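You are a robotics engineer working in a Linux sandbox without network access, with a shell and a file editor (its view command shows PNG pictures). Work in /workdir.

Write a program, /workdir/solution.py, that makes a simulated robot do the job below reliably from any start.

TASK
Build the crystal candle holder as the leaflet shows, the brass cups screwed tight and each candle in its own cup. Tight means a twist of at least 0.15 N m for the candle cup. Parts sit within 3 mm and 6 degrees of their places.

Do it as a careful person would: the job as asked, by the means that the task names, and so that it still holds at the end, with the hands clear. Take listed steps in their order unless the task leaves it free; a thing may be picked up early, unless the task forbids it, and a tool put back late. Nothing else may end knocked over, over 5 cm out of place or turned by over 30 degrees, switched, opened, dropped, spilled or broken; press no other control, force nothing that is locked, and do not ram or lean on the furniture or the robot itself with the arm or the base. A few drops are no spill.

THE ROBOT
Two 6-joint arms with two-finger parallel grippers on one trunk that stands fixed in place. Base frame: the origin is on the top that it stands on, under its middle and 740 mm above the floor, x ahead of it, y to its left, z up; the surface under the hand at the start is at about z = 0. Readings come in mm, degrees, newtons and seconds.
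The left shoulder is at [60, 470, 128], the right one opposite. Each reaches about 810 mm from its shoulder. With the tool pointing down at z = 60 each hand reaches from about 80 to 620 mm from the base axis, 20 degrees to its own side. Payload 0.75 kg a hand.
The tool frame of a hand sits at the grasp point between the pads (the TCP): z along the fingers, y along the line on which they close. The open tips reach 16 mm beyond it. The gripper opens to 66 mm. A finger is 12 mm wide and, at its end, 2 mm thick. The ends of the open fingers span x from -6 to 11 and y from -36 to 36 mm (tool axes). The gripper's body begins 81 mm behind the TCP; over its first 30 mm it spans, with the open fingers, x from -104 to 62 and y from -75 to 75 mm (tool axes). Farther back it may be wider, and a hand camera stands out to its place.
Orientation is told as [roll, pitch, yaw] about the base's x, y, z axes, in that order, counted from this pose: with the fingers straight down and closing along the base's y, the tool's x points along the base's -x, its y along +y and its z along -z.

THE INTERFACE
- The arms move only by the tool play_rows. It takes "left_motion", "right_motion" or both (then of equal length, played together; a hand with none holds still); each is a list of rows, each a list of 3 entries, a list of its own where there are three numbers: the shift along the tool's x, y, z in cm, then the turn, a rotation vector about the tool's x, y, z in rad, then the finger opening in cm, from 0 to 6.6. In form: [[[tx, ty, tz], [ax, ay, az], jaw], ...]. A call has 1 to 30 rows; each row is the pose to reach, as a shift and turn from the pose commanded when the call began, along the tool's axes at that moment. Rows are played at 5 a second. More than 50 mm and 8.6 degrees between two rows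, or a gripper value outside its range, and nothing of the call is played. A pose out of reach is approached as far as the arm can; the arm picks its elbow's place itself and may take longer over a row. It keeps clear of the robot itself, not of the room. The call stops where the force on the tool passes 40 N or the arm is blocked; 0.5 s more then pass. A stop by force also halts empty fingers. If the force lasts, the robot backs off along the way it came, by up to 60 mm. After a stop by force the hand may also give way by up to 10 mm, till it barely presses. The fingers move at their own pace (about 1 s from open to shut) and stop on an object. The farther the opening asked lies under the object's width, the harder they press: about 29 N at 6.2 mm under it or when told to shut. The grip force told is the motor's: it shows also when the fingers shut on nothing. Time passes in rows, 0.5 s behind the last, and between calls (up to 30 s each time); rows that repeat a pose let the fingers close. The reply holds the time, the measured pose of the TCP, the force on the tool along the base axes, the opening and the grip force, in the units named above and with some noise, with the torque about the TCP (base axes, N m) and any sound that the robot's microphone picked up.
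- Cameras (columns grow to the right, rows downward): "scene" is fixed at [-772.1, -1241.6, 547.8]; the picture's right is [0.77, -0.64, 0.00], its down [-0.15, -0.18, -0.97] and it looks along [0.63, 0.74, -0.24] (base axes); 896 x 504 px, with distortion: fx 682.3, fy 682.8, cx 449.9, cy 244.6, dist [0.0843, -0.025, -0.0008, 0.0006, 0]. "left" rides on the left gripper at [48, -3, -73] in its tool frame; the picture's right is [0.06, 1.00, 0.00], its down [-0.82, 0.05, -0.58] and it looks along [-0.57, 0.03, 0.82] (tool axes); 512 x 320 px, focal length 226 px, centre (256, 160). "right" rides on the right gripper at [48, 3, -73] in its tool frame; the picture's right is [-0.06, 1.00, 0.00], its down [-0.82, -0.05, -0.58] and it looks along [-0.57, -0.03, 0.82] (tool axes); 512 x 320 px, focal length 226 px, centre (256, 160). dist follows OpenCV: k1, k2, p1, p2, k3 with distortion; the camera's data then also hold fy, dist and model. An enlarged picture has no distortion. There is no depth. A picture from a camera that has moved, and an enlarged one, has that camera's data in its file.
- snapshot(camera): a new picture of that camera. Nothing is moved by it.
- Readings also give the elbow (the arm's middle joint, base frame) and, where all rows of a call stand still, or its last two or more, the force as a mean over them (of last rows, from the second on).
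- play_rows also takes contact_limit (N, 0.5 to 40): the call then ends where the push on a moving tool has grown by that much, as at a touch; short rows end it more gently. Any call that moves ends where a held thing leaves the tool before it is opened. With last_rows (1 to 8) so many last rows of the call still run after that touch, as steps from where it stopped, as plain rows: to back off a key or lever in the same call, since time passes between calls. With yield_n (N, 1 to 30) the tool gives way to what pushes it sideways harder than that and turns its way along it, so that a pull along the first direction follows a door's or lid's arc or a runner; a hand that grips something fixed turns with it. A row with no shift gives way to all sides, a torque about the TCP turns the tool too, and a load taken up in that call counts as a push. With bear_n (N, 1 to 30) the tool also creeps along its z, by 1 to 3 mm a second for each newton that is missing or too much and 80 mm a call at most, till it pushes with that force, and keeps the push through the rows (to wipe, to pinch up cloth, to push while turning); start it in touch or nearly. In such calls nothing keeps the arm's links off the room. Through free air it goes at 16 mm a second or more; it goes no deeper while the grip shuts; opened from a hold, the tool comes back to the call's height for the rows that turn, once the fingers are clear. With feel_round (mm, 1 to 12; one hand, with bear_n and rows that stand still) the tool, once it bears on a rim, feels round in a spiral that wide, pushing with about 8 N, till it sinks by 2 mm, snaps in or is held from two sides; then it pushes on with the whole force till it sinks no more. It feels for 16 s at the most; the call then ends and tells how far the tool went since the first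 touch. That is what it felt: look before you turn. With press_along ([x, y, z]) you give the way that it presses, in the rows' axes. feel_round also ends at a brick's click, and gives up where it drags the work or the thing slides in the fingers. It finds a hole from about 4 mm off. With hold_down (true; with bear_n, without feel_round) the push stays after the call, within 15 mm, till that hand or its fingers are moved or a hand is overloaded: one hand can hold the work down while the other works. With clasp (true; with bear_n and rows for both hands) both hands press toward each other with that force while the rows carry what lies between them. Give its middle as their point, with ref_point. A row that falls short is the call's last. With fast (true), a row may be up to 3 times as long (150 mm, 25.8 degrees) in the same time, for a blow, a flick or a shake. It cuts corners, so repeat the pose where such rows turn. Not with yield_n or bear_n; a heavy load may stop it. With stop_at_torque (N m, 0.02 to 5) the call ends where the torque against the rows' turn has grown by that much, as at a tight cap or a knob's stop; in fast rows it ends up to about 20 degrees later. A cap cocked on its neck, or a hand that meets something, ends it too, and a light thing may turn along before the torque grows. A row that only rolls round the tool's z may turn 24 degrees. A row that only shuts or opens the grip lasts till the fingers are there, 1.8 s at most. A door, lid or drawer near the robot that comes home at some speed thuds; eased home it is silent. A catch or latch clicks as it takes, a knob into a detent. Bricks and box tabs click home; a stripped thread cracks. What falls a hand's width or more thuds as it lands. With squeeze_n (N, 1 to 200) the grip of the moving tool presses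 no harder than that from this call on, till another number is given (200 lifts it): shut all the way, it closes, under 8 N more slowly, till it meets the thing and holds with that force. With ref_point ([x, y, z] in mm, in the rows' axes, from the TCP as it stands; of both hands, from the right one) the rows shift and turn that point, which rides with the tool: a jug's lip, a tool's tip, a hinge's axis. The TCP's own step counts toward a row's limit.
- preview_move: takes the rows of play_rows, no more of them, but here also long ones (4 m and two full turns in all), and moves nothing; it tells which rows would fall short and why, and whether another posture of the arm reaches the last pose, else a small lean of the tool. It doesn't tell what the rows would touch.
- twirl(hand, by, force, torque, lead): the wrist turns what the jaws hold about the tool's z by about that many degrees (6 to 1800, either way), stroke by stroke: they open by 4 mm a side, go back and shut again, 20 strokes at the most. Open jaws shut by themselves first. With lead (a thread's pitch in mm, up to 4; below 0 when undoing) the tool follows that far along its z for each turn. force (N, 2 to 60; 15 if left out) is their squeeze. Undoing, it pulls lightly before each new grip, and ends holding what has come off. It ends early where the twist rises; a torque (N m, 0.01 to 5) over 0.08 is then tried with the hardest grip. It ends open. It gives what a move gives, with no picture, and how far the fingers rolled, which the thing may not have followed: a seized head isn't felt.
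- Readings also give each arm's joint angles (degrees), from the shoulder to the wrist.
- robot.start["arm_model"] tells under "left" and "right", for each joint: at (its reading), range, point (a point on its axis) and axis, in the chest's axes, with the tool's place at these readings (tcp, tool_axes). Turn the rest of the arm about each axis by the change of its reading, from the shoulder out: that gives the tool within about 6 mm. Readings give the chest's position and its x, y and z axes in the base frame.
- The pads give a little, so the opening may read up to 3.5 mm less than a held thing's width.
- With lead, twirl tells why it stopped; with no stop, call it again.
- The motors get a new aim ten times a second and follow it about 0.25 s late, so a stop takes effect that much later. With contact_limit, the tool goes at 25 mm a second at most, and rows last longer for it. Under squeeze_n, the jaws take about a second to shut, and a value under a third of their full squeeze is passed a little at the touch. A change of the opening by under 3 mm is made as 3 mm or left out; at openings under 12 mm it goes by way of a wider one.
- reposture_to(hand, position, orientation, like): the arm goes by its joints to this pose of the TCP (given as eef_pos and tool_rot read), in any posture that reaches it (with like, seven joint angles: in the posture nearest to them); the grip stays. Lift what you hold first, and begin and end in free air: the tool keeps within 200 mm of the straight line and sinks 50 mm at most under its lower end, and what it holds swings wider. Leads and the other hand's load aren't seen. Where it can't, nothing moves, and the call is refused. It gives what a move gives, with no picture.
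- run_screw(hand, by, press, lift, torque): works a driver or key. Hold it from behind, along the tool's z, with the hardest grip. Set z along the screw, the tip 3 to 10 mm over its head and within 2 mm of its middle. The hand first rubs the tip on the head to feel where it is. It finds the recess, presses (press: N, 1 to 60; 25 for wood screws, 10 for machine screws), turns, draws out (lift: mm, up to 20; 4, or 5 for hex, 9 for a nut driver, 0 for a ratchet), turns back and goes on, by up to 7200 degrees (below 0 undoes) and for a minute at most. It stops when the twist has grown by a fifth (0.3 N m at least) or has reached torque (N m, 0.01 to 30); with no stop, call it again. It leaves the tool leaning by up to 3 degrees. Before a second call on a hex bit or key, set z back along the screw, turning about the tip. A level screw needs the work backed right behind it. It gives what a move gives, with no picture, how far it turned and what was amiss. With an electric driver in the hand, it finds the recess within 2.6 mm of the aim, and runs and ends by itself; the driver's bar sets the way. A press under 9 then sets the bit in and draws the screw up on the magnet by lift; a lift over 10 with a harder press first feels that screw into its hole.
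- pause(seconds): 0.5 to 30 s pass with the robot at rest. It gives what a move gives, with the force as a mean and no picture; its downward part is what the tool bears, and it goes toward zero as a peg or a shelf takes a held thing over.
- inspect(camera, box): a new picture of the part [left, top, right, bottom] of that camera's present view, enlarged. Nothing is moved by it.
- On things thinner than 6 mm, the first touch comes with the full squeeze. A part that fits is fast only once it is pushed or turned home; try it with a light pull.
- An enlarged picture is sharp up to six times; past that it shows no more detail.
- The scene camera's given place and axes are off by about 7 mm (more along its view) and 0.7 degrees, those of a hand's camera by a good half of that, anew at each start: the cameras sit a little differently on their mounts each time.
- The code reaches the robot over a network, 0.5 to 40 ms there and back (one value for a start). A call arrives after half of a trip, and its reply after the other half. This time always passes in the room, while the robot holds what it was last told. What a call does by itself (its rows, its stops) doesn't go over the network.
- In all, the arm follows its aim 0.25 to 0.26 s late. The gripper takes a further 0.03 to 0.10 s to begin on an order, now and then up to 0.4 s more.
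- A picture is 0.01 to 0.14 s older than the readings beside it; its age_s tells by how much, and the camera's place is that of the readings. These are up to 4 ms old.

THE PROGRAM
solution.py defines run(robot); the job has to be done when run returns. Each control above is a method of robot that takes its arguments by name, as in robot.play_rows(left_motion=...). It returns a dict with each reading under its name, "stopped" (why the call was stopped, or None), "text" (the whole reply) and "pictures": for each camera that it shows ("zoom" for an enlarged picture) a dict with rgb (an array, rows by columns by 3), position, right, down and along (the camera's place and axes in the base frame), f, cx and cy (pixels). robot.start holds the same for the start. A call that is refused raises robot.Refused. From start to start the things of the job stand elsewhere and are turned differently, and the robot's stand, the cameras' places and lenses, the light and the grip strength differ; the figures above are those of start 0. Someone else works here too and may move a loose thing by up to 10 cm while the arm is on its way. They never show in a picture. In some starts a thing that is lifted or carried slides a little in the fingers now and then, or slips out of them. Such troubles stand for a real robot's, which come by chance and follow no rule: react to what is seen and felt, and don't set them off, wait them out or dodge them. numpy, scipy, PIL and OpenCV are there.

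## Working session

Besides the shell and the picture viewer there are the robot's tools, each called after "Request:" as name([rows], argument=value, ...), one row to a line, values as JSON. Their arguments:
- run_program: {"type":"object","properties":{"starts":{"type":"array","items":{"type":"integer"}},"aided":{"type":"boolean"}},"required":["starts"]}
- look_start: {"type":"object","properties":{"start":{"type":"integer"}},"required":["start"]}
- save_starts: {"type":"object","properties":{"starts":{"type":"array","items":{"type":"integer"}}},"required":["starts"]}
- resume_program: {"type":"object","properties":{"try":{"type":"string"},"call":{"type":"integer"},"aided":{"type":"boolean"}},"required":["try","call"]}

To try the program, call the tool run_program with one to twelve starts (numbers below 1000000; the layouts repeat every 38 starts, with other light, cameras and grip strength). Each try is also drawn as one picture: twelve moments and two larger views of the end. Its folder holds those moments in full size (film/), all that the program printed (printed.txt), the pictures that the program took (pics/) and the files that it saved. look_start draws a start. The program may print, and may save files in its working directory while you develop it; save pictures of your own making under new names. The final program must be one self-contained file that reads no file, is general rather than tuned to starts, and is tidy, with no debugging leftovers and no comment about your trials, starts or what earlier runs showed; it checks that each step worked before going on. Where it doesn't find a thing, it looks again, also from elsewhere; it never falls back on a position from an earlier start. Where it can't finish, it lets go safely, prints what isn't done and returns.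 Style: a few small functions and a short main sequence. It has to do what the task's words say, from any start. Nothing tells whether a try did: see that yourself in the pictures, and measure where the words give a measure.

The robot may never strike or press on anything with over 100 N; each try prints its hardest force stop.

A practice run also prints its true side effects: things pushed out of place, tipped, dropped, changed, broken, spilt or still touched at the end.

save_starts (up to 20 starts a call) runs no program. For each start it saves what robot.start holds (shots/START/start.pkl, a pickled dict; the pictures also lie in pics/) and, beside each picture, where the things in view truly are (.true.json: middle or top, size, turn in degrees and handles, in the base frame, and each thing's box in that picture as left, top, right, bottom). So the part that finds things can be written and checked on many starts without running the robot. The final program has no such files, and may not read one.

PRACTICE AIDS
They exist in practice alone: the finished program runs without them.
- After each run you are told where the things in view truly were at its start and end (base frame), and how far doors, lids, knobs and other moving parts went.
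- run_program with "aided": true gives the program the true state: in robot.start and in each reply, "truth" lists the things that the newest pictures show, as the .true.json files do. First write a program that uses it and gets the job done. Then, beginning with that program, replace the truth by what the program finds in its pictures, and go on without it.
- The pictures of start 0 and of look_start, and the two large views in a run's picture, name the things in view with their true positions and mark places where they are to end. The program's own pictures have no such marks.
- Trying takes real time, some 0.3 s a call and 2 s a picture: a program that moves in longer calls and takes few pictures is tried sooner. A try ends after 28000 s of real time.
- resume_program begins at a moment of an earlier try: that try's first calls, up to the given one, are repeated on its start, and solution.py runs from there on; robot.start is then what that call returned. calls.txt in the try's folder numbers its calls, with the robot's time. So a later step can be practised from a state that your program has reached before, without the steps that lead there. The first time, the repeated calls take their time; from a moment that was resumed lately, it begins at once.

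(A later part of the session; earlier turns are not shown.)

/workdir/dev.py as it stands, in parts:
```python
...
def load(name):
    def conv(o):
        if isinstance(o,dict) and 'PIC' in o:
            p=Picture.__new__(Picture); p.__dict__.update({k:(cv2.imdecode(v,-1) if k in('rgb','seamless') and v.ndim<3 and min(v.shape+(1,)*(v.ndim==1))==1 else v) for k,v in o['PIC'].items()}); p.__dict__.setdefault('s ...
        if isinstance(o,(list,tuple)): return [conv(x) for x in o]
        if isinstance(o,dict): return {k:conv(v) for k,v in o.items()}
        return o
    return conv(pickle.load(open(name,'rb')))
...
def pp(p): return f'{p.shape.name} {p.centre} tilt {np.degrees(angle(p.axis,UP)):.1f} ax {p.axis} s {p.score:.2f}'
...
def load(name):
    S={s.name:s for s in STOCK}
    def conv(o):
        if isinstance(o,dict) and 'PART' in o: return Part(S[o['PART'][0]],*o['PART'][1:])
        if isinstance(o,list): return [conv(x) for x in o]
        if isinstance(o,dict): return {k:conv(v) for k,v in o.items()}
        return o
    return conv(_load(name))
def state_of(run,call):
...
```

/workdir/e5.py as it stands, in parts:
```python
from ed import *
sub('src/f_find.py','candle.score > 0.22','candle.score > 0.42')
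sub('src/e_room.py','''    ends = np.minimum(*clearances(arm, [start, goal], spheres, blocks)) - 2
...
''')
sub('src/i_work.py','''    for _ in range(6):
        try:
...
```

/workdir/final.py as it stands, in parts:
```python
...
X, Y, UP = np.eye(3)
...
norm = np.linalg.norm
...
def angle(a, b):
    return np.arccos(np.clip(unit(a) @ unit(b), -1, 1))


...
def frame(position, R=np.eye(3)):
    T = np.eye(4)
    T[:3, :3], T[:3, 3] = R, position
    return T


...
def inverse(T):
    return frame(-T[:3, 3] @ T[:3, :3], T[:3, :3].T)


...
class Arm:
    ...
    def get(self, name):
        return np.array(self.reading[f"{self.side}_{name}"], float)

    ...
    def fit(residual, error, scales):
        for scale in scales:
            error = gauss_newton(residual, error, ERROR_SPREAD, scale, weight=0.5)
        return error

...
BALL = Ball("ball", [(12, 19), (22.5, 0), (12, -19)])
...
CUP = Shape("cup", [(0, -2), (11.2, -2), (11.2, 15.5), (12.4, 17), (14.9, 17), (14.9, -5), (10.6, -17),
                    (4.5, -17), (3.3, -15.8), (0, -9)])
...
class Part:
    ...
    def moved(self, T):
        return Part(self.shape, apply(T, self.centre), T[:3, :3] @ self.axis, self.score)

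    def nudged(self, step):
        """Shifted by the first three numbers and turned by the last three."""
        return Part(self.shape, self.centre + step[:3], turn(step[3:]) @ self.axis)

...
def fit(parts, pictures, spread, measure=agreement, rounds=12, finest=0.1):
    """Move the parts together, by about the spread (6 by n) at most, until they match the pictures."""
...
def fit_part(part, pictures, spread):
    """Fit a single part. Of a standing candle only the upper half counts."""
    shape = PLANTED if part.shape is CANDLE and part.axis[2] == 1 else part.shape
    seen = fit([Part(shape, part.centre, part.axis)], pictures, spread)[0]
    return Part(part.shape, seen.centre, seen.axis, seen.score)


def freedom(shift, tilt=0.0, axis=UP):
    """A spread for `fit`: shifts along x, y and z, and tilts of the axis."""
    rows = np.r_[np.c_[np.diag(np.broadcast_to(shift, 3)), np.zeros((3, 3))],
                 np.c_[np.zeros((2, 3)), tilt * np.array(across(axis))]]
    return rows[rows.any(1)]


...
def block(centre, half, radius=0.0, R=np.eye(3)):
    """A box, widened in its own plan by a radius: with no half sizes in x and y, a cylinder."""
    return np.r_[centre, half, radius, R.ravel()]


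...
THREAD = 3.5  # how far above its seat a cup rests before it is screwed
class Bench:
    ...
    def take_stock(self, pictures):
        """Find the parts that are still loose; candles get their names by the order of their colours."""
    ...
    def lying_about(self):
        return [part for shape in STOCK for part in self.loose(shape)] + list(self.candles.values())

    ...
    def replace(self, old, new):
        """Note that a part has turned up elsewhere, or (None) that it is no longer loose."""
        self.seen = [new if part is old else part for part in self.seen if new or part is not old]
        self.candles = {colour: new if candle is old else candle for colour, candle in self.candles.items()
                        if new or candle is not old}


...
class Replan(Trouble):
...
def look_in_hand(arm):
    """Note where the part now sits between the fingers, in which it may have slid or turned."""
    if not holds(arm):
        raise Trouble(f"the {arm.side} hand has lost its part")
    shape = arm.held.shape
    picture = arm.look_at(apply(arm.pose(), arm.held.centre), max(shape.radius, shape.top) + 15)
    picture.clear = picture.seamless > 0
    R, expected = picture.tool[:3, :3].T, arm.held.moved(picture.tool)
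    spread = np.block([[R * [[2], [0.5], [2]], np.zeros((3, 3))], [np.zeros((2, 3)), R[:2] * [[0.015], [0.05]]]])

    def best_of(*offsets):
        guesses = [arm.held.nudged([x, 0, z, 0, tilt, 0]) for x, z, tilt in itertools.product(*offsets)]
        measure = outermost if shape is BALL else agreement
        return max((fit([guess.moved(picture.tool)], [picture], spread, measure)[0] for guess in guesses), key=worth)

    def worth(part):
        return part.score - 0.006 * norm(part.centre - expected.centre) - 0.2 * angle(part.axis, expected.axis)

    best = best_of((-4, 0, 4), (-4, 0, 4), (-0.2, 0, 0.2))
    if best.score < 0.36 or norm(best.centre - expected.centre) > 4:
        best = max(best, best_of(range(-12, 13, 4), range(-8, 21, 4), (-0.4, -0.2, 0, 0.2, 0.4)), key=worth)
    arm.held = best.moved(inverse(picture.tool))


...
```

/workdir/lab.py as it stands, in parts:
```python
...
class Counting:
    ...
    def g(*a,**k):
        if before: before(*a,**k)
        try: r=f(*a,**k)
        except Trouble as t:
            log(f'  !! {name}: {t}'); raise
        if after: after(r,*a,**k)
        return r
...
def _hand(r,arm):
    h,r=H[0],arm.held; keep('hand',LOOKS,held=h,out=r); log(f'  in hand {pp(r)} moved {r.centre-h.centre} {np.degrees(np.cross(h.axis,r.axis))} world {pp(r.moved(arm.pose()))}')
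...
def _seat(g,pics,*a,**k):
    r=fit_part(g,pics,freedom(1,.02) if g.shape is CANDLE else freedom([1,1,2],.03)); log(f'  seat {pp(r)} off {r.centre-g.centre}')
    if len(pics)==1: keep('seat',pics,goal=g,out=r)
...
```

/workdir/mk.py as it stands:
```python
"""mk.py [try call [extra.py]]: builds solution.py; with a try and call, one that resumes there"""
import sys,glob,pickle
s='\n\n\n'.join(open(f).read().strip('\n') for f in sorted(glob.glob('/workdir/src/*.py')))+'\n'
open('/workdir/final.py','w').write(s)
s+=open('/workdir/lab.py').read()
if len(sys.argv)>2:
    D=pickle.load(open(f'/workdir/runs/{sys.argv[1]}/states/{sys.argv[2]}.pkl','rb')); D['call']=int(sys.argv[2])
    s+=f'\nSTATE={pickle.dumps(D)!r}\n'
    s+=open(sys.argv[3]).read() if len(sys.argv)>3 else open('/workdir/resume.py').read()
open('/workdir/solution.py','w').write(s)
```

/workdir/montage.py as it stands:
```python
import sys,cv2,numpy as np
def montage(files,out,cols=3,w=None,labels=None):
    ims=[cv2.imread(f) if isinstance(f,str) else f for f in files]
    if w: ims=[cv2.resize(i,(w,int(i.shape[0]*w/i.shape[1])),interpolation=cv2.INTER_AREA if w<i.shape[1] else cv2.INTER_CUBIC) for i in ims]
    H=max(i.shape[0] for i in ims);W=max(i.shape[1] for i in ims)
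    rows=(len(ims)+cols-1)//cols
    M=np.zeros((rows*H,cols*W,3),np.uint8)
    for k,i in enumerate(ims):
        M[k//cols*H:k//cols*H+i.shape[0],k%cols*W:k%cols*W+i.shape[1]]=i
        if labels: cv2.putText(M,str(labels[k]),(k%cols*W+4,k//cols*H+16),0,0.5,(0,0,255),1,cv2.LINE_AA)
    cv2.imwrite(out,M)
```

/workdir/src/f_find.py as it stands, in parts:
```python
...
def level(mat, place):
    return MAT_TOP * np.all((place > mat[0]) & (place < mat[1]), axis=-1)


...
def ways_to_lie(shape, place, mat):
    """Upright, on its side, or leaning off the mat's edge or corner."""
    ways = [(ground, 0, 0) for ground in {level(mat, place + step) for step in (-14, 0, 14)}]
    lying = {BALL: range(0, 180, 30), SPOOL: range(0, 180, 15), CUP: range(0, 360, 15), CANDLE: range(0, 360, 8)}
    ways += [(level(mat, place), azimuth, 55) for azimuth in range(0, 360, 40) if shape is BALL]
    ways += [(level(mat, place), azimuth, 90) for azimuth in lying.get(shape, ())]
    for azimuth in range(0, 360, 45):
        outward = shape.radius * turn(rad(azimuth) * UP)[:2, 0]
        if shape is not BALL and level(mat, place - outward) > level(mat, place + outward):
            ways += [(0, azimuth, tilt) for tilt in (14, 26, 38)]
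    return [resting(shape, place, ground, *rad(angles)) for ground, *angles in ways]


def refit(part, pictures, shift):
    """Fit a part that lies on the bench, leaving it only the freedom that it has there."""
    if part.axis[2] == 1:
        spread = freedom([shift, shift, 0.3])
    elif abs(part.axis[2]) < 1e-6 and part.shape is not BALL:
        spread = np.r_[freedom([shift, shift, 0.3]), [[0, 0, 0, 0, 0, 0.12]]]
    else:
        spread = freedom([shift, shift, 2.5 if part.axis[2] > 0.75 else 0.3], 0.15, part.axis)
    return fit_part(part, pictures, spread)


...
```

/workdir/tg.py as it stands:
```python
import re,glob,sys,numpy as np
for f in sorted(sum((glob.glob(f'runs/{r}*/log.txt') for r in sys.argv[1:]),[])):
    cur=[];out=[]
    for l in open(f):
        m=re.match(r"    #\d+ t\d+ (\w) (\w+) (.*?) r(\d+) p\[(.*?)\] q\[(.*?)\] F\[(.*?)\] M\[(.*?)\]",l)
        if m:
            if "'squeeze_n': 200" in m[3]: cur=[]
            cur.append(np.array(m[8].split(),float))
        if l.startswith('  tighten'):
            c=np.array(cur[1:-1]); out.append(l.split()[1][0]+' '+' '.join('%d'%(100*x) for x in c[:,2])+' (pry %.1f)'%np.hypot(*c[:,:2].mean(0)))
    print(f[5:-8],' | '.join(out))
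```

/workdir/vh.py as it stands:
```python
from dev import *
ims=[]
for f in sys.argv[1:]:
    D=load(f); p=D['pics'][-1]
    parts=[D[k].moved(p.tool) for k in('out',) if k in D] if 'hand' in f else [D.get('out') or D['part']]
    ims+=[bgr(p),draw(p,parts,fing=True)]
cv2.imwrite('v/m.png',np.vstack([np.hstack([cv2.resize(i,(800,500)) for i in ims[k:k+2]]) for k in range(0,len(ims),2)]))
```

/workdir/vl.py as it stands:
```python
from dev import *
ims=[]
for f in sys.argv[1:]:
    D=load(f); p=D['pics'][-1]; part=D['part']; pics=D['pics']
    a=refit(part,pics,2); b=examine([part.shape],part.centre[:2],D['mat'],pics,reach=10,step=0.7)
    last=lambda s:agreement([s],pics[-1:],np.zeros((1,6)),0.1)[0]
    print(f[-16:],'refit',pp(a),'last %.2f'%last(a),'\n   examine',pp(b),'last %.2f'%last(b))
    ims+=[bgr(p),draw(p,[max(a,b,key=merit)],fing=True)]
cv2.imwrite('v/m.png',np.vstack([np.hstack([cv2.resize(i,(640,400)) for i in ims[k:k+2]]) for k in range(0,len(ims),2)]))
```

```bash
cd /workdir; L=runs/045_start304/looks; python vl.py $L/0850_locate.pkl $L/0929_locate.pkl $L/1533_locate.pkl; cp v/m.png v/m1.png; L=runs/045_start308/looks; python vh.py $L/0463_hand.pkl $L/0488_hand.pkl; sed -n 826,846p runs/045_start304/log.txt | cut -c1-200
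```

```text
/0850_locate.pkl refit cup [ 419.35 -323.18   14.77] tilt 90.0 ax [-0.06 -1.    0.  ] s 0.20 last 0.20 
   examine cup [ 419.09 -328.59   14.8 ] tilt 90.0 ax [-0.28 -0.96  0.  ] s 0.23 last 0.23
/0929_locate.pkl refit cup [ 419.03 -327.82   14.56] tilt 90.0 ax [-0.4  -0.92  0.  ] s 0.24 last 0.24 
   examine cup [ 416.98 -333.85   14.82] tilt 90.0 ax [0.5  0.87 0.  ] s 0.24 last 0.24
/1533_locate.pkl refit cup [ 415.65 -325.76   15.1 ] tilt 90.0 ax [ 1.   -0.04  0.  ] s 0.26 last 0.26 
   examine cup [ 421.48 -322.81   15.27] tilt 90.0 ax [-0.08 -1.    0.  ] s 0.26 last 0.26
    #639 t782 r pause {'seconds': 0.5} r0 p[355.4 -74.6 155.1] q[ 54.  28.  65.  -1.  88. -95.] F[ 2.4  3.  -0.3] M[ 0.02 -0.05 -0.02] w44.2 
    #640 t782 r reposture_to  r0 p[355.7 -74.9 155.2] q[ 54.  28.  65.  -1.  88. -95.] F[-1.  -0.3 -1. ] M[ 0.05 -0.02  0.02] w44.2 
  plan 0.76 right cup [ 422.1 -321.2   14.7] ax [-0.05 -1.    0.  ] s 0.39 slant 55 -> [354.6 125.3 161. ]
    #642 t788 r play_rows  r12 p[ 422.3 -369.    79.6] q[  -2.   10.  115.   40.   63. -116.] F[ 4.  -0.7 -0.5] M[-0.03  0.05 -0.02] w44.2 
          err [ 2.5 -0.9  0.1] trim [ 0.06 -0.15  0.24  0.04  0.04  0.02]
  locate cup [ 422.2 -321.5   14.9] ax [-0.05 -1.    0.  ] s 0.52 moved [ 0.06 -0.32  0.19]
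    #644 t790 r play_rows  r4 p[ 421.6 -344.3   48. ] q[   2.   13.  117.   43.   56. -118.] F[0.9 0.3 2.8] M[-0.02  0.05  0.01] w44.2 
          err [0.6 1.1 1.1] trim [-0.04 -0.05  0.23 -0.05  0.1  -0.16]
  locate cup [ 422.3 -321.7   15.1] ax [-0.05 -1.    0.  ] s 0.49 moved [ 0.1  -0.17  0.19]
    #646 t792 r play_rows  r4 p[ 421.8 -330.9   28.6] q[   4.   16.  118.   46.   53. -119.] F[ 1.6 -0.3  2.2] M[-0.03  0.04  0.03] w44.2 
          err [-0.   0.4  1.9] trim [-0.09  0.15  0.2   0.03  0.07 -0.3 ]
    #647 t792 r play_rows  r1 p[ 421.  -331.1   25.9] q[   4.   16.  118.   46.   53. -119.] F[-1.   0.4  1.4] M[ 0.    0.06 -0.06] w44.2 
          err [-0.8  0.2 -0.7] trim [-0.13  0.12  0.16  0.09  0.07 -0.27]
    #648 t793 r play_rows {'squeeze_n': 200} r1 p[ 421.4 -330.2   26.3] q[   4.   16.  118.   46.   53. -120.] F[ 0.7 -0.8  4.1] M[0.03 0.07 0.08] w28.6 
    #649 t795 r play_rows  r5 p[ 418.  -331.2   59.3] q[   4.   12.  117.   43.   57. -115.] F[-0.2  0.7 -2.4] M[-0.01 -0.01  0.  ] w0.0 ['stopped in row 5 (right hand): the held thing left the tool; 
    #650 t796 r pause {'seconds': 0.5} r0 p[ 417.8 -331.3   59.4] q[   4.   12.  117.   43.   57. -115.] F[-1.3 -1.2 -0.7] M[ 0.01 -0.04 -0.04] w0.0 
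    #651 t797 r reposture_to  r0 p[ 417.8 -331.3   59.4] q[   4.   12.  117.   43.   57. -115.] F[ 1.1 -0.4 -0.1] M[ 0.01  0.   -0.03] w0.0 
  !! take: the right arm was stopped: stopped in row 5 (right hand): the held thing left the tool; the commanded pose is now the measured one
RECOVER
    #652 t798 l pause {'seconds': 0.5} r0 p[352.3 472.5 319.4] q[ -0. -15.  89.   0. 101.  -0.] F[-0.2 -0.2 -0.2] M[0.02 0.   0.03] w59.2 
    #653 t798 l reposture_to  r0 p[351.9 472.5 319.4] q[ -0. -15.  89.   0. 101.  -0.] F[-1.5 -1.1 -1.3] M[-0.01 -0.03  0.01] w59.2 
```

View /workdir/v/m1.png

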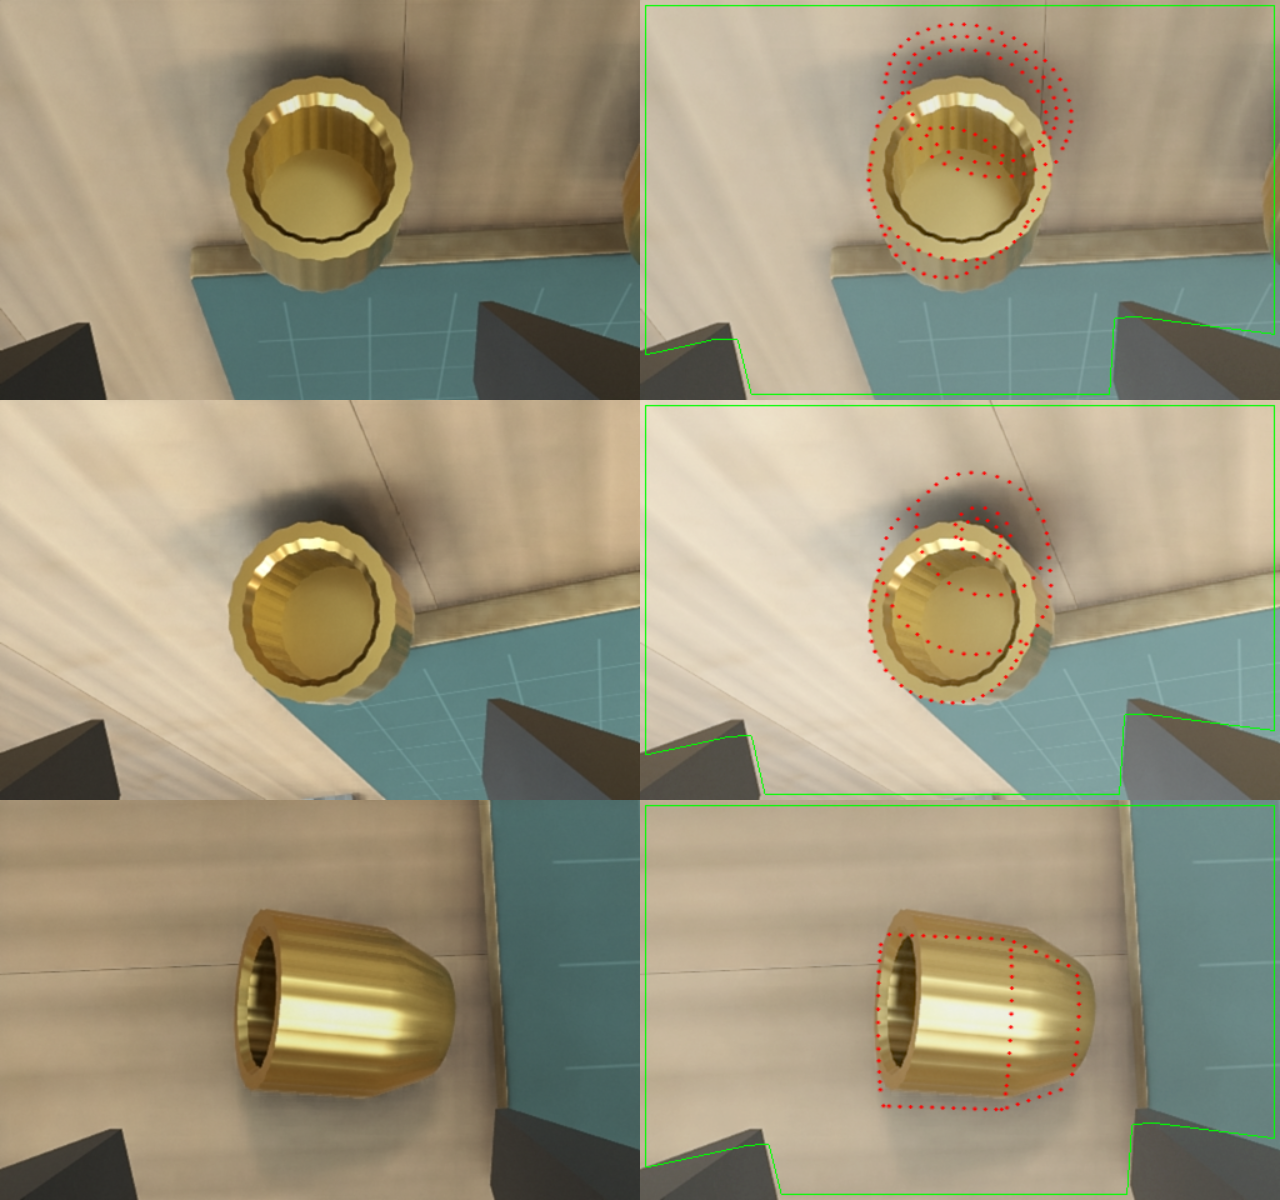

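View /workdir/v/m.png

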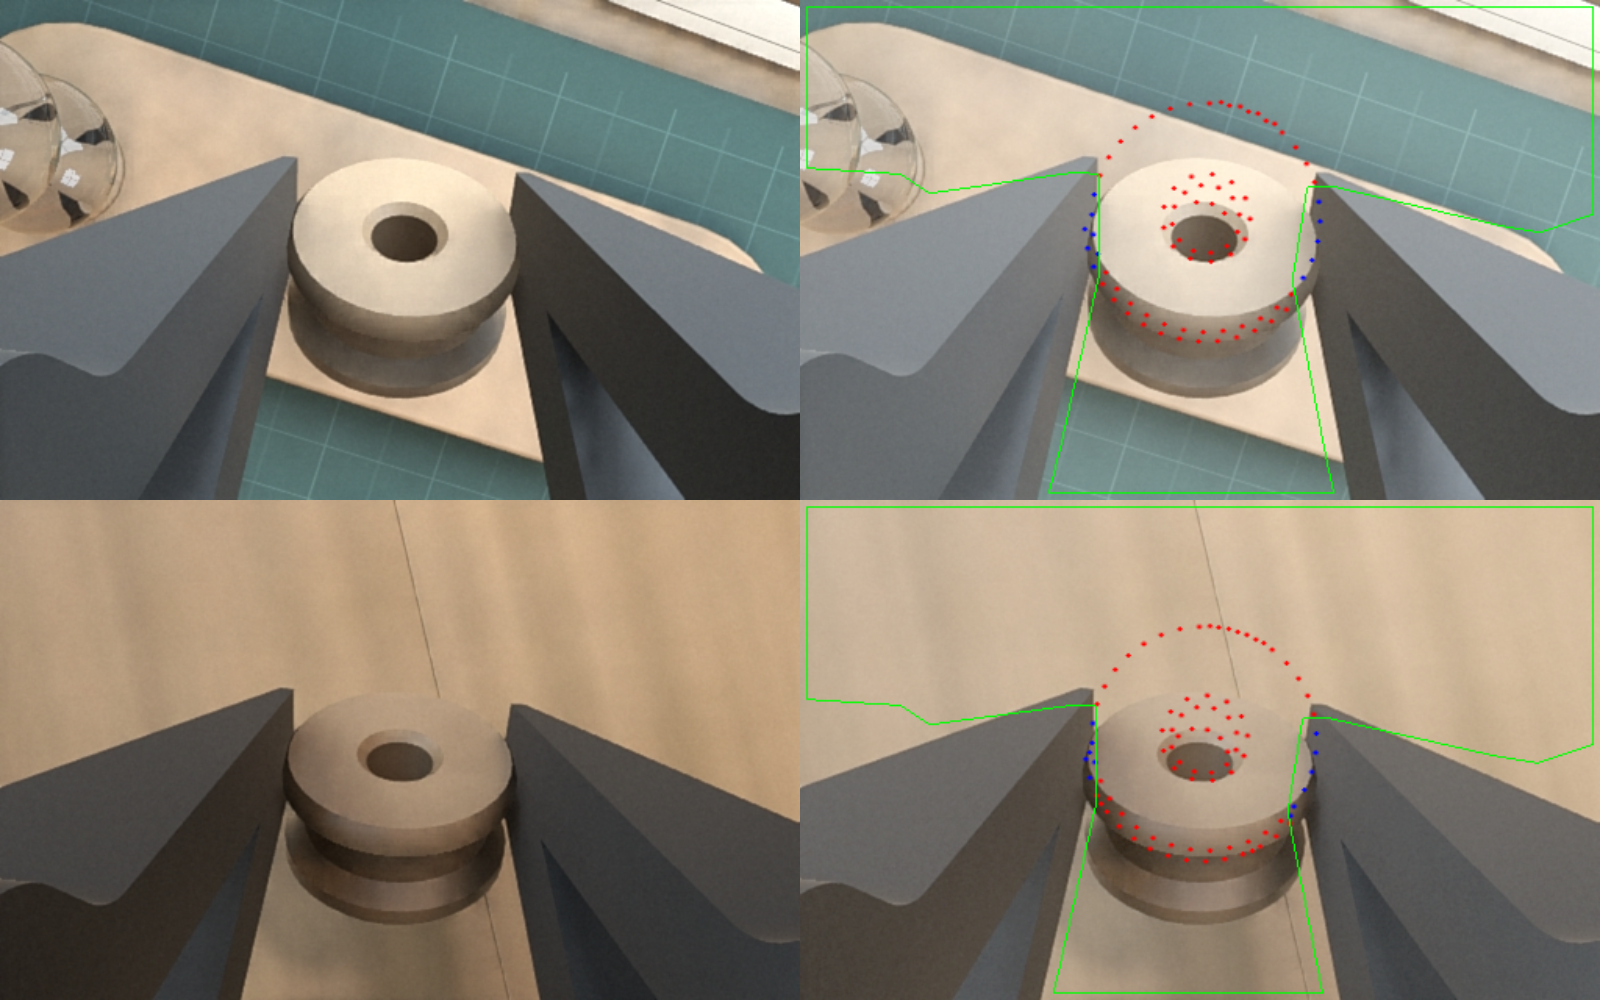

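```bash
cd /workdir; python - <<'E'
p='src/f_find.py'; s=open(p).read()
old='''    ways += [(level(mat, place), azimuth, 90) for azimuth in lying.get(shape, ())]
'''
new='''    ways += [(level(mat, place), azimuth, 70) for azimuth in range(0, 360, 20) if shape is CUP]
'''+old
assert old in s
s=s.replace(old,new)
s=s.replace("for tilt in (14, 26, 38)]","for tilt in (14, 26, 38) + (105,) * (shape is CUP)]")
s=s.replace('"""Upright, on its side, or leaning off','"""Upright, on its side or its taper, or leaning off')
old="spread = freedom([shift, shift, 2.5 if part.axis[2] > 0.75 else 0.3], 0.15, part.axis)"
new="spread = freedom([shift, shift, 0.3 if part.shape is BALL and part.axis[2] < 0.75 else 2.5], 0.15, part.axis)"
assert old in s
s=s.replace(old,new)
open(p,'w').write(s)
E
L=runs/045_start304/looks; python vl.py $L/0850_locate.pkl $L/0929_locate.pkl $L/1533_locate.pkl $L/1130_locate.pkl $L/1330_locate.pkl $L/1739_locate.pkl $L/0643_locate.pkl $L/0853_locate.pkl
cat > t12.py <<'E'
from dev import *
for f in sys.argv[1:]:
    B,pics=state_of(f,0); t=time.time(); B.take_stock(pics); print(f,time.time()-t)
    for p in B.lying_about(): print('  ',pp(p))
E
python t12.py runs/045_start304/stock843.pkl runs/045_start304/stock1123.pkl
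grep -h -B3 "held thing left" runs/03[3-9]*/log.txt runs/04*/log.txt | grep "^    #.*held thing" | cut -c1-75; grep -h "!! .*held thing\|!! .*has lost" runs/03[3-9]*/log.txt runs/04*/log.txt | cut -c1-100 | sort | uniq -c
```

```text
/0850_locate.pkl refit cup [ 419.35 -323.18   14.77] tilt 90.0 ax [-0.06 -1.    0.  ] s 0.20 last 0.20 
   examine cup [ 419.11 -320.95   15.96] tilt 71.6 ax [-0.05 -0.95  0.32] s 0.56 last 0.56
/0929_locate.pkl refit cup [ 419.03 -327.82   14.56] tilt 90.0 ax [-0.4  -0.92  0.  ] s 0.24 last 0.24 
   examine cup [ 419.01 -321.04   15.72] tilt 71.9 ax [-0.04 -0.95  0.31] s 0.54 last 0.54
/1533_locate.pkl refit cup [ 415.65 -325.76   15.1 ] tilt 90.0 ax [ 1.   -0.04  0.  ] s 0.26 last 0.26 
   examine cup [ 419.   -321.19   15.64] tilt 71.4 ax [-0.04 -0.95  0.32] s 0.57 last 0.57
/1130_locate.pkl refit cup [ 415.96 -322.16   15.23] tilt 90.0 ax [-0.99  0.16  0.  ] s 0.23 last 0.23 
   examine cup [ 419.73 -320.63   14.56] tilt 72.7 ax [-0.02 -0.95  0.3 ] s 0.49 last 0.49
/1330_locate.pkl refit cup [ 419.3  -319.22   14.56] tilt 90.0 ax [-0.1 -1.   0. ] s 0.21 last 0.21 
   examine cup [ 419.17 -321.     15.85] tilt 71.9 ax [-0.04 -0.95  0.31] s 0.53 last 0.53
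/1739_locate.pkl refit cup [ 416.5  -323.27   14.83] tilt 90.0 ax [-0.98  0.21  0.  ] s 0.20 last 0.20 
   examine cup [ 419.48 -320.84   14.52] tilt 71.3 ax [-0.04 -0.95  0.32] s 0.50 last 0.50
/0643_locate.pkl refit cup [ 422.16 -321.46   14.84] tilt 90.0 ax [-0.05 -1.    0.  ] s 0.52 last 0.52 
   examine cup [ 422.15 -321.52   14.89] tilt 90.0 ax [-0.05 -1.    0.  ] s 0.52 last 0.52
/0853_locate.pkl refit cup [ 347.66 -320.04   15.35] tilt 90.0 ax [-0.04 -1.    0.  ] s 0.53 last 0.53 
   examine cup [ 347.66 -319.97   15.3 ] tilt 90.0 ax [-0.03 -1.    0.  ] s 0.53 last 0.53
runs/045_start304/stock843.pkl 15.364532232284546
   cup [ 418.95 -320.64   15.05] tilt 71.7 ax [-0.04 -0.95  0.31] s 0.42
   cup [ 347.57 -319.65   15.15] tilt 90.0 ax [-0.04 -1.    0.  ] s 0.36
   candle [224.74 -56.41  59.14] tilt 0.0 ax [0. 0. 1.] s 0.47
   candle [ 224.86 -101.46   59.3 ] tilt 0.0 ax [0. 0. 1.] s 0.50
   candle [224.82 -11.43  59.2 ] tilt 0.0 ax [0. 0. 1.] s 0.50
runs/045_start304/stock1123.pkl 12.67325758934021
   cup [ 418.63 -320.6    15.48] tilt 71.5 ax [-0.04 -0.95  0.32] s 0.39
   candle [224.76 -56.71  59.15] tilt 0.0 ax [0. 0. 1.] s 0.50
   candle [ 224.95 -101.84   59.4 ] tilt 0.0 ax [0. 0. 1.] s 0.50
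   candle [224.84 -11.76  59.25] tilt 0.0 ax [0. 0. 1.] s 0.49
    #479 t409 l play_rows  r9 p[324.9 195.6 184.9] q[ -41.   -2.  102.  -11
    #1207 t1318 l play_rows {'stop_at_torque': 0.12} r29 p[355.2  32.5 226.
    #578 t537 l play_rows  r5 p[269.1 130.1  63. ] q[-71.   7. 120.  41.  4
    #197 t173 l play_rows  r5 p[249.4 312.3  67.2] q[-24.   6. 124. -21.  7
    #582 t523 l play_rows  r30 p[374.9 220.8 125.5] q[-33.  14.  93. -12.  
    #495 t410 l play_rows  r15 p[224.6 226.6 114.5] q[-50.  -5. 119.  -8.  
    #204 t171 l play_rows  r14 p[351.2 391.7  57.6] q[ -36.    2.  130.   3
    #935 t1069 r play_rows  r24 p[ 419.1 -237.6  134.3] q[ 12.  14. 103.  5
    #203 t195 l play_rows  r9 p[356.8 164.6 196.6] q[-58.  -3. 107.  32.  5
    #279 t312 l play_rows  r5 p[85.  97.3 53.7] q[-78.  11. 112. -18.  58. 
    #198 t173 l play_rows  r4 p[167.9 216.2  67.8] q[ -92.   -5.  137.   44
    #222 t219 l play_rows  r14 p[252.2 126.9 149.8] q[-74.  -2. 114.  31.  
    #649 t795 r play_rows  r5 p[ 418.  -331.2   59.3] q[   4.   12.  117.  
      1   !! put: the left arm was stopped: stopped in row 2 (left hand): the held thing left the tool; the 
      2   !! put: the left arm was stopped: stopped in row 4 (left hand): the held thing left the tool; the 
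      1   !! put: the left arm was stopped: stopped in row 5 (left hand): the held thing left the tool; the 
      2   !! put: the left arm was stopped: stopped in row 6 (left hand): the held thing left the tool; the 
      1   !! put: the right arm was stopped: stopped in row 8 (right hand): the held thing left the tool; th
      1   !! screw: the left arm was stopped: stopped in row 12 (left hand): the held thing left the tool; t
      1   !! take: the left arm was stopped: stopped in row 4 (left hand): the held thing left the tool; the
      3   !! take: the left arm was stopped: stopped in row 5 (left hand): the held thing left the tool; the
      1   !! take: the right arm was stopped: stopped in row 5 (right hand): the held thing left the tool; t
```

```bash
cd /workdir; cat > t13.py <<'E'
from dev import *
# in-hand fits with a wide range of tilts, on the pictures whose score was low
k=int(sys.argv[1])
fs=sorted(f for r in('036','037','038','039','041','044','045') for f in glob.glob(f'runs/{r}_*/looks/*_hand.pkl'))[k::2]
for f in fs:
    D=load(f); held,out=D['held'],D['out']
    if held.shape is BALL or (out.score>=0.36 and norm(out.centre-held.centre)<=4): continue
    picture=D['pics'][-1]; picture.clear=picture.seamless>0
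    R,expected=picture.tool[:3,:3].T,held.moved(picture.tool)
    spread=np.block([[R*[[2],[0.5],[2]],np.zeros((3,3))],[np.zeros((2,3)),R[:2]*[[0.015],[0.05]]]])
    t=time.time()
    F=[fit([held.nudged([x,0,z,0,tl,0]).moved(picture.tool)],[picture],spread)[0] for x,z,tl in itertools.product(range(-12,13,4),range(-8,21,4),(-1.4,-1.2,-1,-.8,-.6,.6,.8,1,1.2,1.4))]
    b=max(F,key=lambda p:p.score-0.006*norm(p.centre-expected.centre)).moved(inverse(picture.tool))
    d=lambda p:'s %.2f shift %s turn %.0f'%(p.score,(p.centre-held.centre).round(1),np.degrees(np.cross(held.axis,p.axis)[1]) if angle(held.axis,p.axis)<.3 else np.sign(np.cross(held.axis,p.axis)[1])*np.degrees(angle(held.axis,p.axis)))
    print(f[5:],held.shape.name,'| was',d(out),'| wide',d(b),'| %.0fs'%(time.time()-t),flush=True)
E
(timeout 550 python t13.py 0 > o0.txt 2>&1 & timeout 550 python t13.py 1 > o1.txt 2>&1; wait); cat o0.txt o1.txt | cut -c1-200
```

```text
036_start208/looks/1084_hand.pkl cup | was s 0.46 shift [-1.3 -0.   3.8] turn 1 | wide s 0.26 shift [-4.8 -0.3  1.7] turn 30 | 10s
036_start208/looks/1550_hand.pkl candle | was s 0.46 shift [-0.7  0.3  4. ] turn -1 | wide s 0.30 shift [-2.1  0.7 -3.3] turn -18 | 7s
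037_start215/looks/0773_hand.pkl candle | was s 0.34 shift [-0.4 -0.   1.5] turn 0 | wide s 0.31 shift [3.8 0.4 4. ] turn -75 | 8s
037_start217/looks/1685_hand.pkl candle | was s 0.44 shift [-1.3 -0.3  3.9] turn -1 | wide s 0.34 shift [-2.  -0.6  7.5] turn 26 | 11s
038_start220/looks/1066_hand.pkl candle | was s 0.43 shift [-0.5 -0.   5.4] turn -1 | wide s 0.38 shift [-6.1  0.8  4.7] turn -16 | 6s
039_start231/looks/1000_hand.pkl candle | was s 0.59 shift [4.5 0.6 1. ] turn 11 | wide s 0.48 shift [7.2 0.6 2.7] turn 17 | 6s
039_start245/looks/0703_hand.pkl dish | was s 0.53 shift [-5.2 -0.8 11.1] turn 4 | wide s 0.23 shift [-1.8 -1.3  1.9] turn 25 | 10s
039_start245/looks/0727_hand.pkl dish | was s 0.45 shift [10.2  0.3 -5.2] turn -5 | wide s 0.33 shift [ 7.9 -0.3 11. ] turn 23 | 14s
044_start259/looks/1090_hand.pkl candle | was s 0.33 shift [-2.  -0.2  2.3] turn -1 | wide s 0.30 shift [ 0.3 -0.9  9.5] turn 26 | 6s
045_start269/looks/1042_hand.pkl candle | was s 0.62 shift [0.8 0.3 4.2] turn 2 | wide s 0.36 shift [-4.1 -0.3  4.5] turn -11 | 7s
045_start308/looks/0463_hand.pkl spool | was s 0.28 shift [2.5 0.2 1.3] turn -4 | wide s 0.57 shift [-2.8  0.2 -0.4] turn -43 | 7s
045_start308/looks/0488_hand.pkl spool | was s 0.21 shift [-0.3  0.2  0.6] turn 1 | wide s 0.54 shift [-5.  -0.1 -4. ] turn -43 | 7s
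037_start218/looks/1094_hand.pkl cup | was s 0.46 shift [1.2 0.1 4.1] turn 1 | wide s 0.26 shift [2.3 0.9 9.5] turn 30 | 10s
038_start224/looks/0872_hand.pkl candle | was s 0.50 shift [-1.   0.1  4.3] turn -1 | wide s 0.32 shift [-2.6  0.  -0.8] turn -19 | 7s
039_start229/looks/0821_hand.pkl candle | was s 0.37 shift [1.2 0.2 5.6] turn -1 | wide s 0.42 shift [18.8  1.3 13.8] turn -27 | 6s
044_start242/looks/1394_hand.pkl candle | was s 0.48 shift [-1.7  0.2  3.9] turn -0 | wide s 0.32 shift [-0.8 -0.5 -3.2] turn -16 | 11s
044_start247/looks/0817_hand.pkl candle | was s 0.34 shift [-0.9  0.1  3.6] turn -1 | wide s 0.31 shift [-0.3 -0.4 11.9] turn 27 | 6s
044_start259/looks/1062_hand.pkl candle | was s 0.36 shift [ 0.4  0.4 -0.2] turn -1 | wide s 0.31 shift [ 9.3 -0.6  1.9] turn -52 | 6s
045_start308/looks/0484_hand.pkl spool | was s 0.26 shift [ 0.8 -0.   0.4] turn -4 | wide s 0.55 shift [-4.3 -0.1 -3.4] turn -46 | 7s
```

```bash
cd /workdir; python - <<'E'
p='src/i_work.py'; s=open(p).read()
old='''        best = max(best, best_of(range(-12, 13, 4), range(-8, 21, 4), (-0.4, -0.2, 0, 0.2, 0.4)), key=worth)
'''
new='''        tilts = np.linspace(-0.4, 0.4, 5) if shape is BALL else np.linspace(-1.4, 1.4, 15)
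        best = max(best, best_of(range(-12, 13, 4), range(-8, 21, 4), tilts), key=worth)
'''
assert old in s
open(p,'w').write(s.replace(old,new))
E
python mk.py; awk 'length>120' final.py; python -c "import final"; python tg.py 045; grep -n -v "^    #\|^          err" runs/045_start305/log.txt | grep -B12 -A12 "!! " | cut -c1-200 | grep -v "stock"
```

```text
045_start252 T 24 23 27 15 31 33 38 (pry 0.0) | T 26 25 27 27 26 32 34 (pry 0.0) | T 21 19 24 25 30 28 33 35 (pry 0.1)
045_start269 T 19 22 21 30 35 (pry 0.1) | F 8 9 9 6 9 5 10 11 7 12 10 9 5 7 (pry 0.0) | T 25 25 28 30 36 (pry 0.2) | T 25 25 26 28 35 (pry 0.1)
045_start304 T 23 25 28 32 38 (pry 0.0) | T 28 26 23 28 30 37 (pry 0.0)
045_start305 T 27 32 36 (pry 0.1) | T 21 23 24 22 15 11 21 28 28 28 34 (pry 0.0) | F 8 11 4 7 7 6 4 5 3 8 6 4 8 6 (pry 0.2) | T 19 18 19 14 12 14 15 5 13 26 23 24 28 28 (pry 0.1)
045_start306 T 24 28 25 18 19 30 34 (pry 0.1) | T 27 26 28 28 34 (pry 0.1) | T 23 26 31 31 34 (pry 0.1)
045_start308 T 24 30 28 14 20 32 34 (pry 0.0) | T 20 24 28 28 30 31 33 39 (pry 0.0) | F 12 8 7 5 10 7 5 12 9 8 12 5 6 9 (pry 0.2) | T 18 11 26 25 26 24 33 35 (pry 0.1)
901:  screw [('left', np.float64(2.0), np.float64(230.0), array([ -49.,   17.,   78.,   -4.,   82., -115.])), ('right', 0.0, np.float64(0.0), False)]
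904:  seat cup [346.8 125.8 160. ] ax [0. 0. 1.] s 0.50 off [-0.08  0.78  2.46]
953:  tighten True
959:  seat cup [347.6 125.5 156.8] ax [-0.02 -0.01  1.  ] s 0.48 off [ 0.68  0.43 -0.75]
960:STEP cup tall call 718 real 1490
967:  plan 0.97 right cup [ 372.8 -211.    26. ] ax [0. 0. 1.] s 0.46 slant 25 -> [347.  25. 213.]
972:  locate cup [ 373.2 -211.2   26.3] ax [0. 0. 1.] s 0.47 moved [ 0.36 -0.12  0.25]
975:  locate cup [ 373.2 -211.1   26.2] ax [0. 0. 1.] s 0.46 moved [-0.01  0.07 -0.08]
985:  in hand cup [ 2.7 -0.2 13.1] ax [-0.42  0.01 -0.91] s 0.41 moved [-0.58 -0.25 -0.15] [ 0.35 -0.24 -0.16] world cup [347.7  25.7 239. ] ax [-0.01 -0.01  1.  ] s 0.41
1005:  seat cup [347.7  24.9 213.1] ax [ 0. -0.  1.] s 0.43 off [ 0.71 -0.17  0.08]
1006:  screw [('left', np.float64(0.62), np.float64(230.0), array([ -56.,   38.,   32.,   -4.,  104., -115.])), ('right', np.float64(0.14), np.float64(230.0), array([  58.,   40.,   30.,    2.,   96.,
1011:  seat cup [350.4  23.5 206. ] ax [0.09 0.03 1.  ] s 0.22 off [ 3.47 -1.54 -3.54]
1012:  !! screw: the cup is not in its place
1013:RECOVER
1084:  holder [array([347.08, 125.22, 149.79]), array([347.4 ,  25.22, 201.79]), array([347.72, -74.78,  97.79])]
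1085:  seat cup [347.4  25.2 213. ] ax [-0.    0.01  1.  ] s 0.40 off [-0.03 -0.02  1.71]
1093:  screw [('left', np.float64(0.62), np.float64(230.0), array([ -56.,   38.,   32.,   -4.,  104., -115.])), ('right', np.float64(0.14), np.float64(230.0), array([  58.,   41.,   30.,    2.,   96.,
1096:  seat cup [348.2  24.  213.5] ax [0.01 0.   1.  ] s 0.47 off [ 0.76 -1.24  3.99]
1141:  tighten False
1189:  tighten True
1195:  seat cup [347.6  24.  210. ] ax [ 0.01 -0.    1.  ] s 0.46 off [ 0.23 -1.25  0.54]
1196:STEP candle short call 1024 real 1911
```

```bash
cd /workdir; cat > t14.py <<'E'
from dev import *
for f in sorted(f for r in('038','039','041','044','045') for f in glob.glob(f'runs/{r}_*/looks/*_seat.pkl')):
    D=load(f); g,o=D['goal'],D['out']
    if g.shape is CUP and (o.centre[2]-g.centre[2]>2 or o.score<.33):
        r=fit_part(g.moved(frame(THREAD/2*UP)),D['pics'],freedom([1,1,2],.03))
        if abs(r.score-o.score)>.02 or r.score<.35: print(f[5:],'was %.2f'%o.score,o.centre-g.centre,'now %.2f'%r.score,r.centre-g.centre)
E
python t14.py
```

```text
045_start305/looks/0753_seat.pkl was 0.22 [ 3.47 -1.54 -3.54] now 0.23 [ 4.21 -1.23  0.79]
```

```bash
cd /workdir; python vh.py runs/045_start305/looks/0753_seat.pkl; sed -n 1004,1012p runs/045_start305/log.txt | cut -c1-220
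```

```text
          err [-1.7  0.6 -4.2] trim [-0.14 -0.11  0.01  0.06  0.13 -0.12]
  seat cup [347.7  24.9 213.1] ax [ 0. -0.  1.] s 0.43 off [ 0.71 -0.17  0.08]
  screw [('left', np.float64(0.62), np.float64(230.0), array([ -56.,   38.,   32.,   -4.,  104., -115.])), ('right', np.float64(0.14), np.float64(230.0), array([  58.,   40.,   30.,    2.,   96., -115.]))]
    #750 t1043 r play_rows  r15 p[ 343.4 -472.1  318.2] q[  0. -15.  89.  -0. 100.  -0.] F[3.5 0.3 2.5] M[0.01 0.01 0.08] w43.4 
          err [-0.2 -0.4  4. ] trim [-0.02  0.06  0.36  0.06 -0.12  0.18]
    #752 t1047 l play_rows  r15 p[346.3  23.1 264.5] q[ -56.   40.   22.   -4.  109. -115.] F[-4.   4.8 -3.5] M[ 0.01 -0.03  0.  ] w43.5 
          err [-0.  -2.9  7. ] trim [ 0.06 -1.5   1.5   0.11 -0.8  -0.11]
  seat cup [350.4  23.5 206. ] ax [0.09 0.03 1.  ] s 0.22 off [ 3.47 -1.54 -3.54]
  !! screw: the cup is not in its place
```

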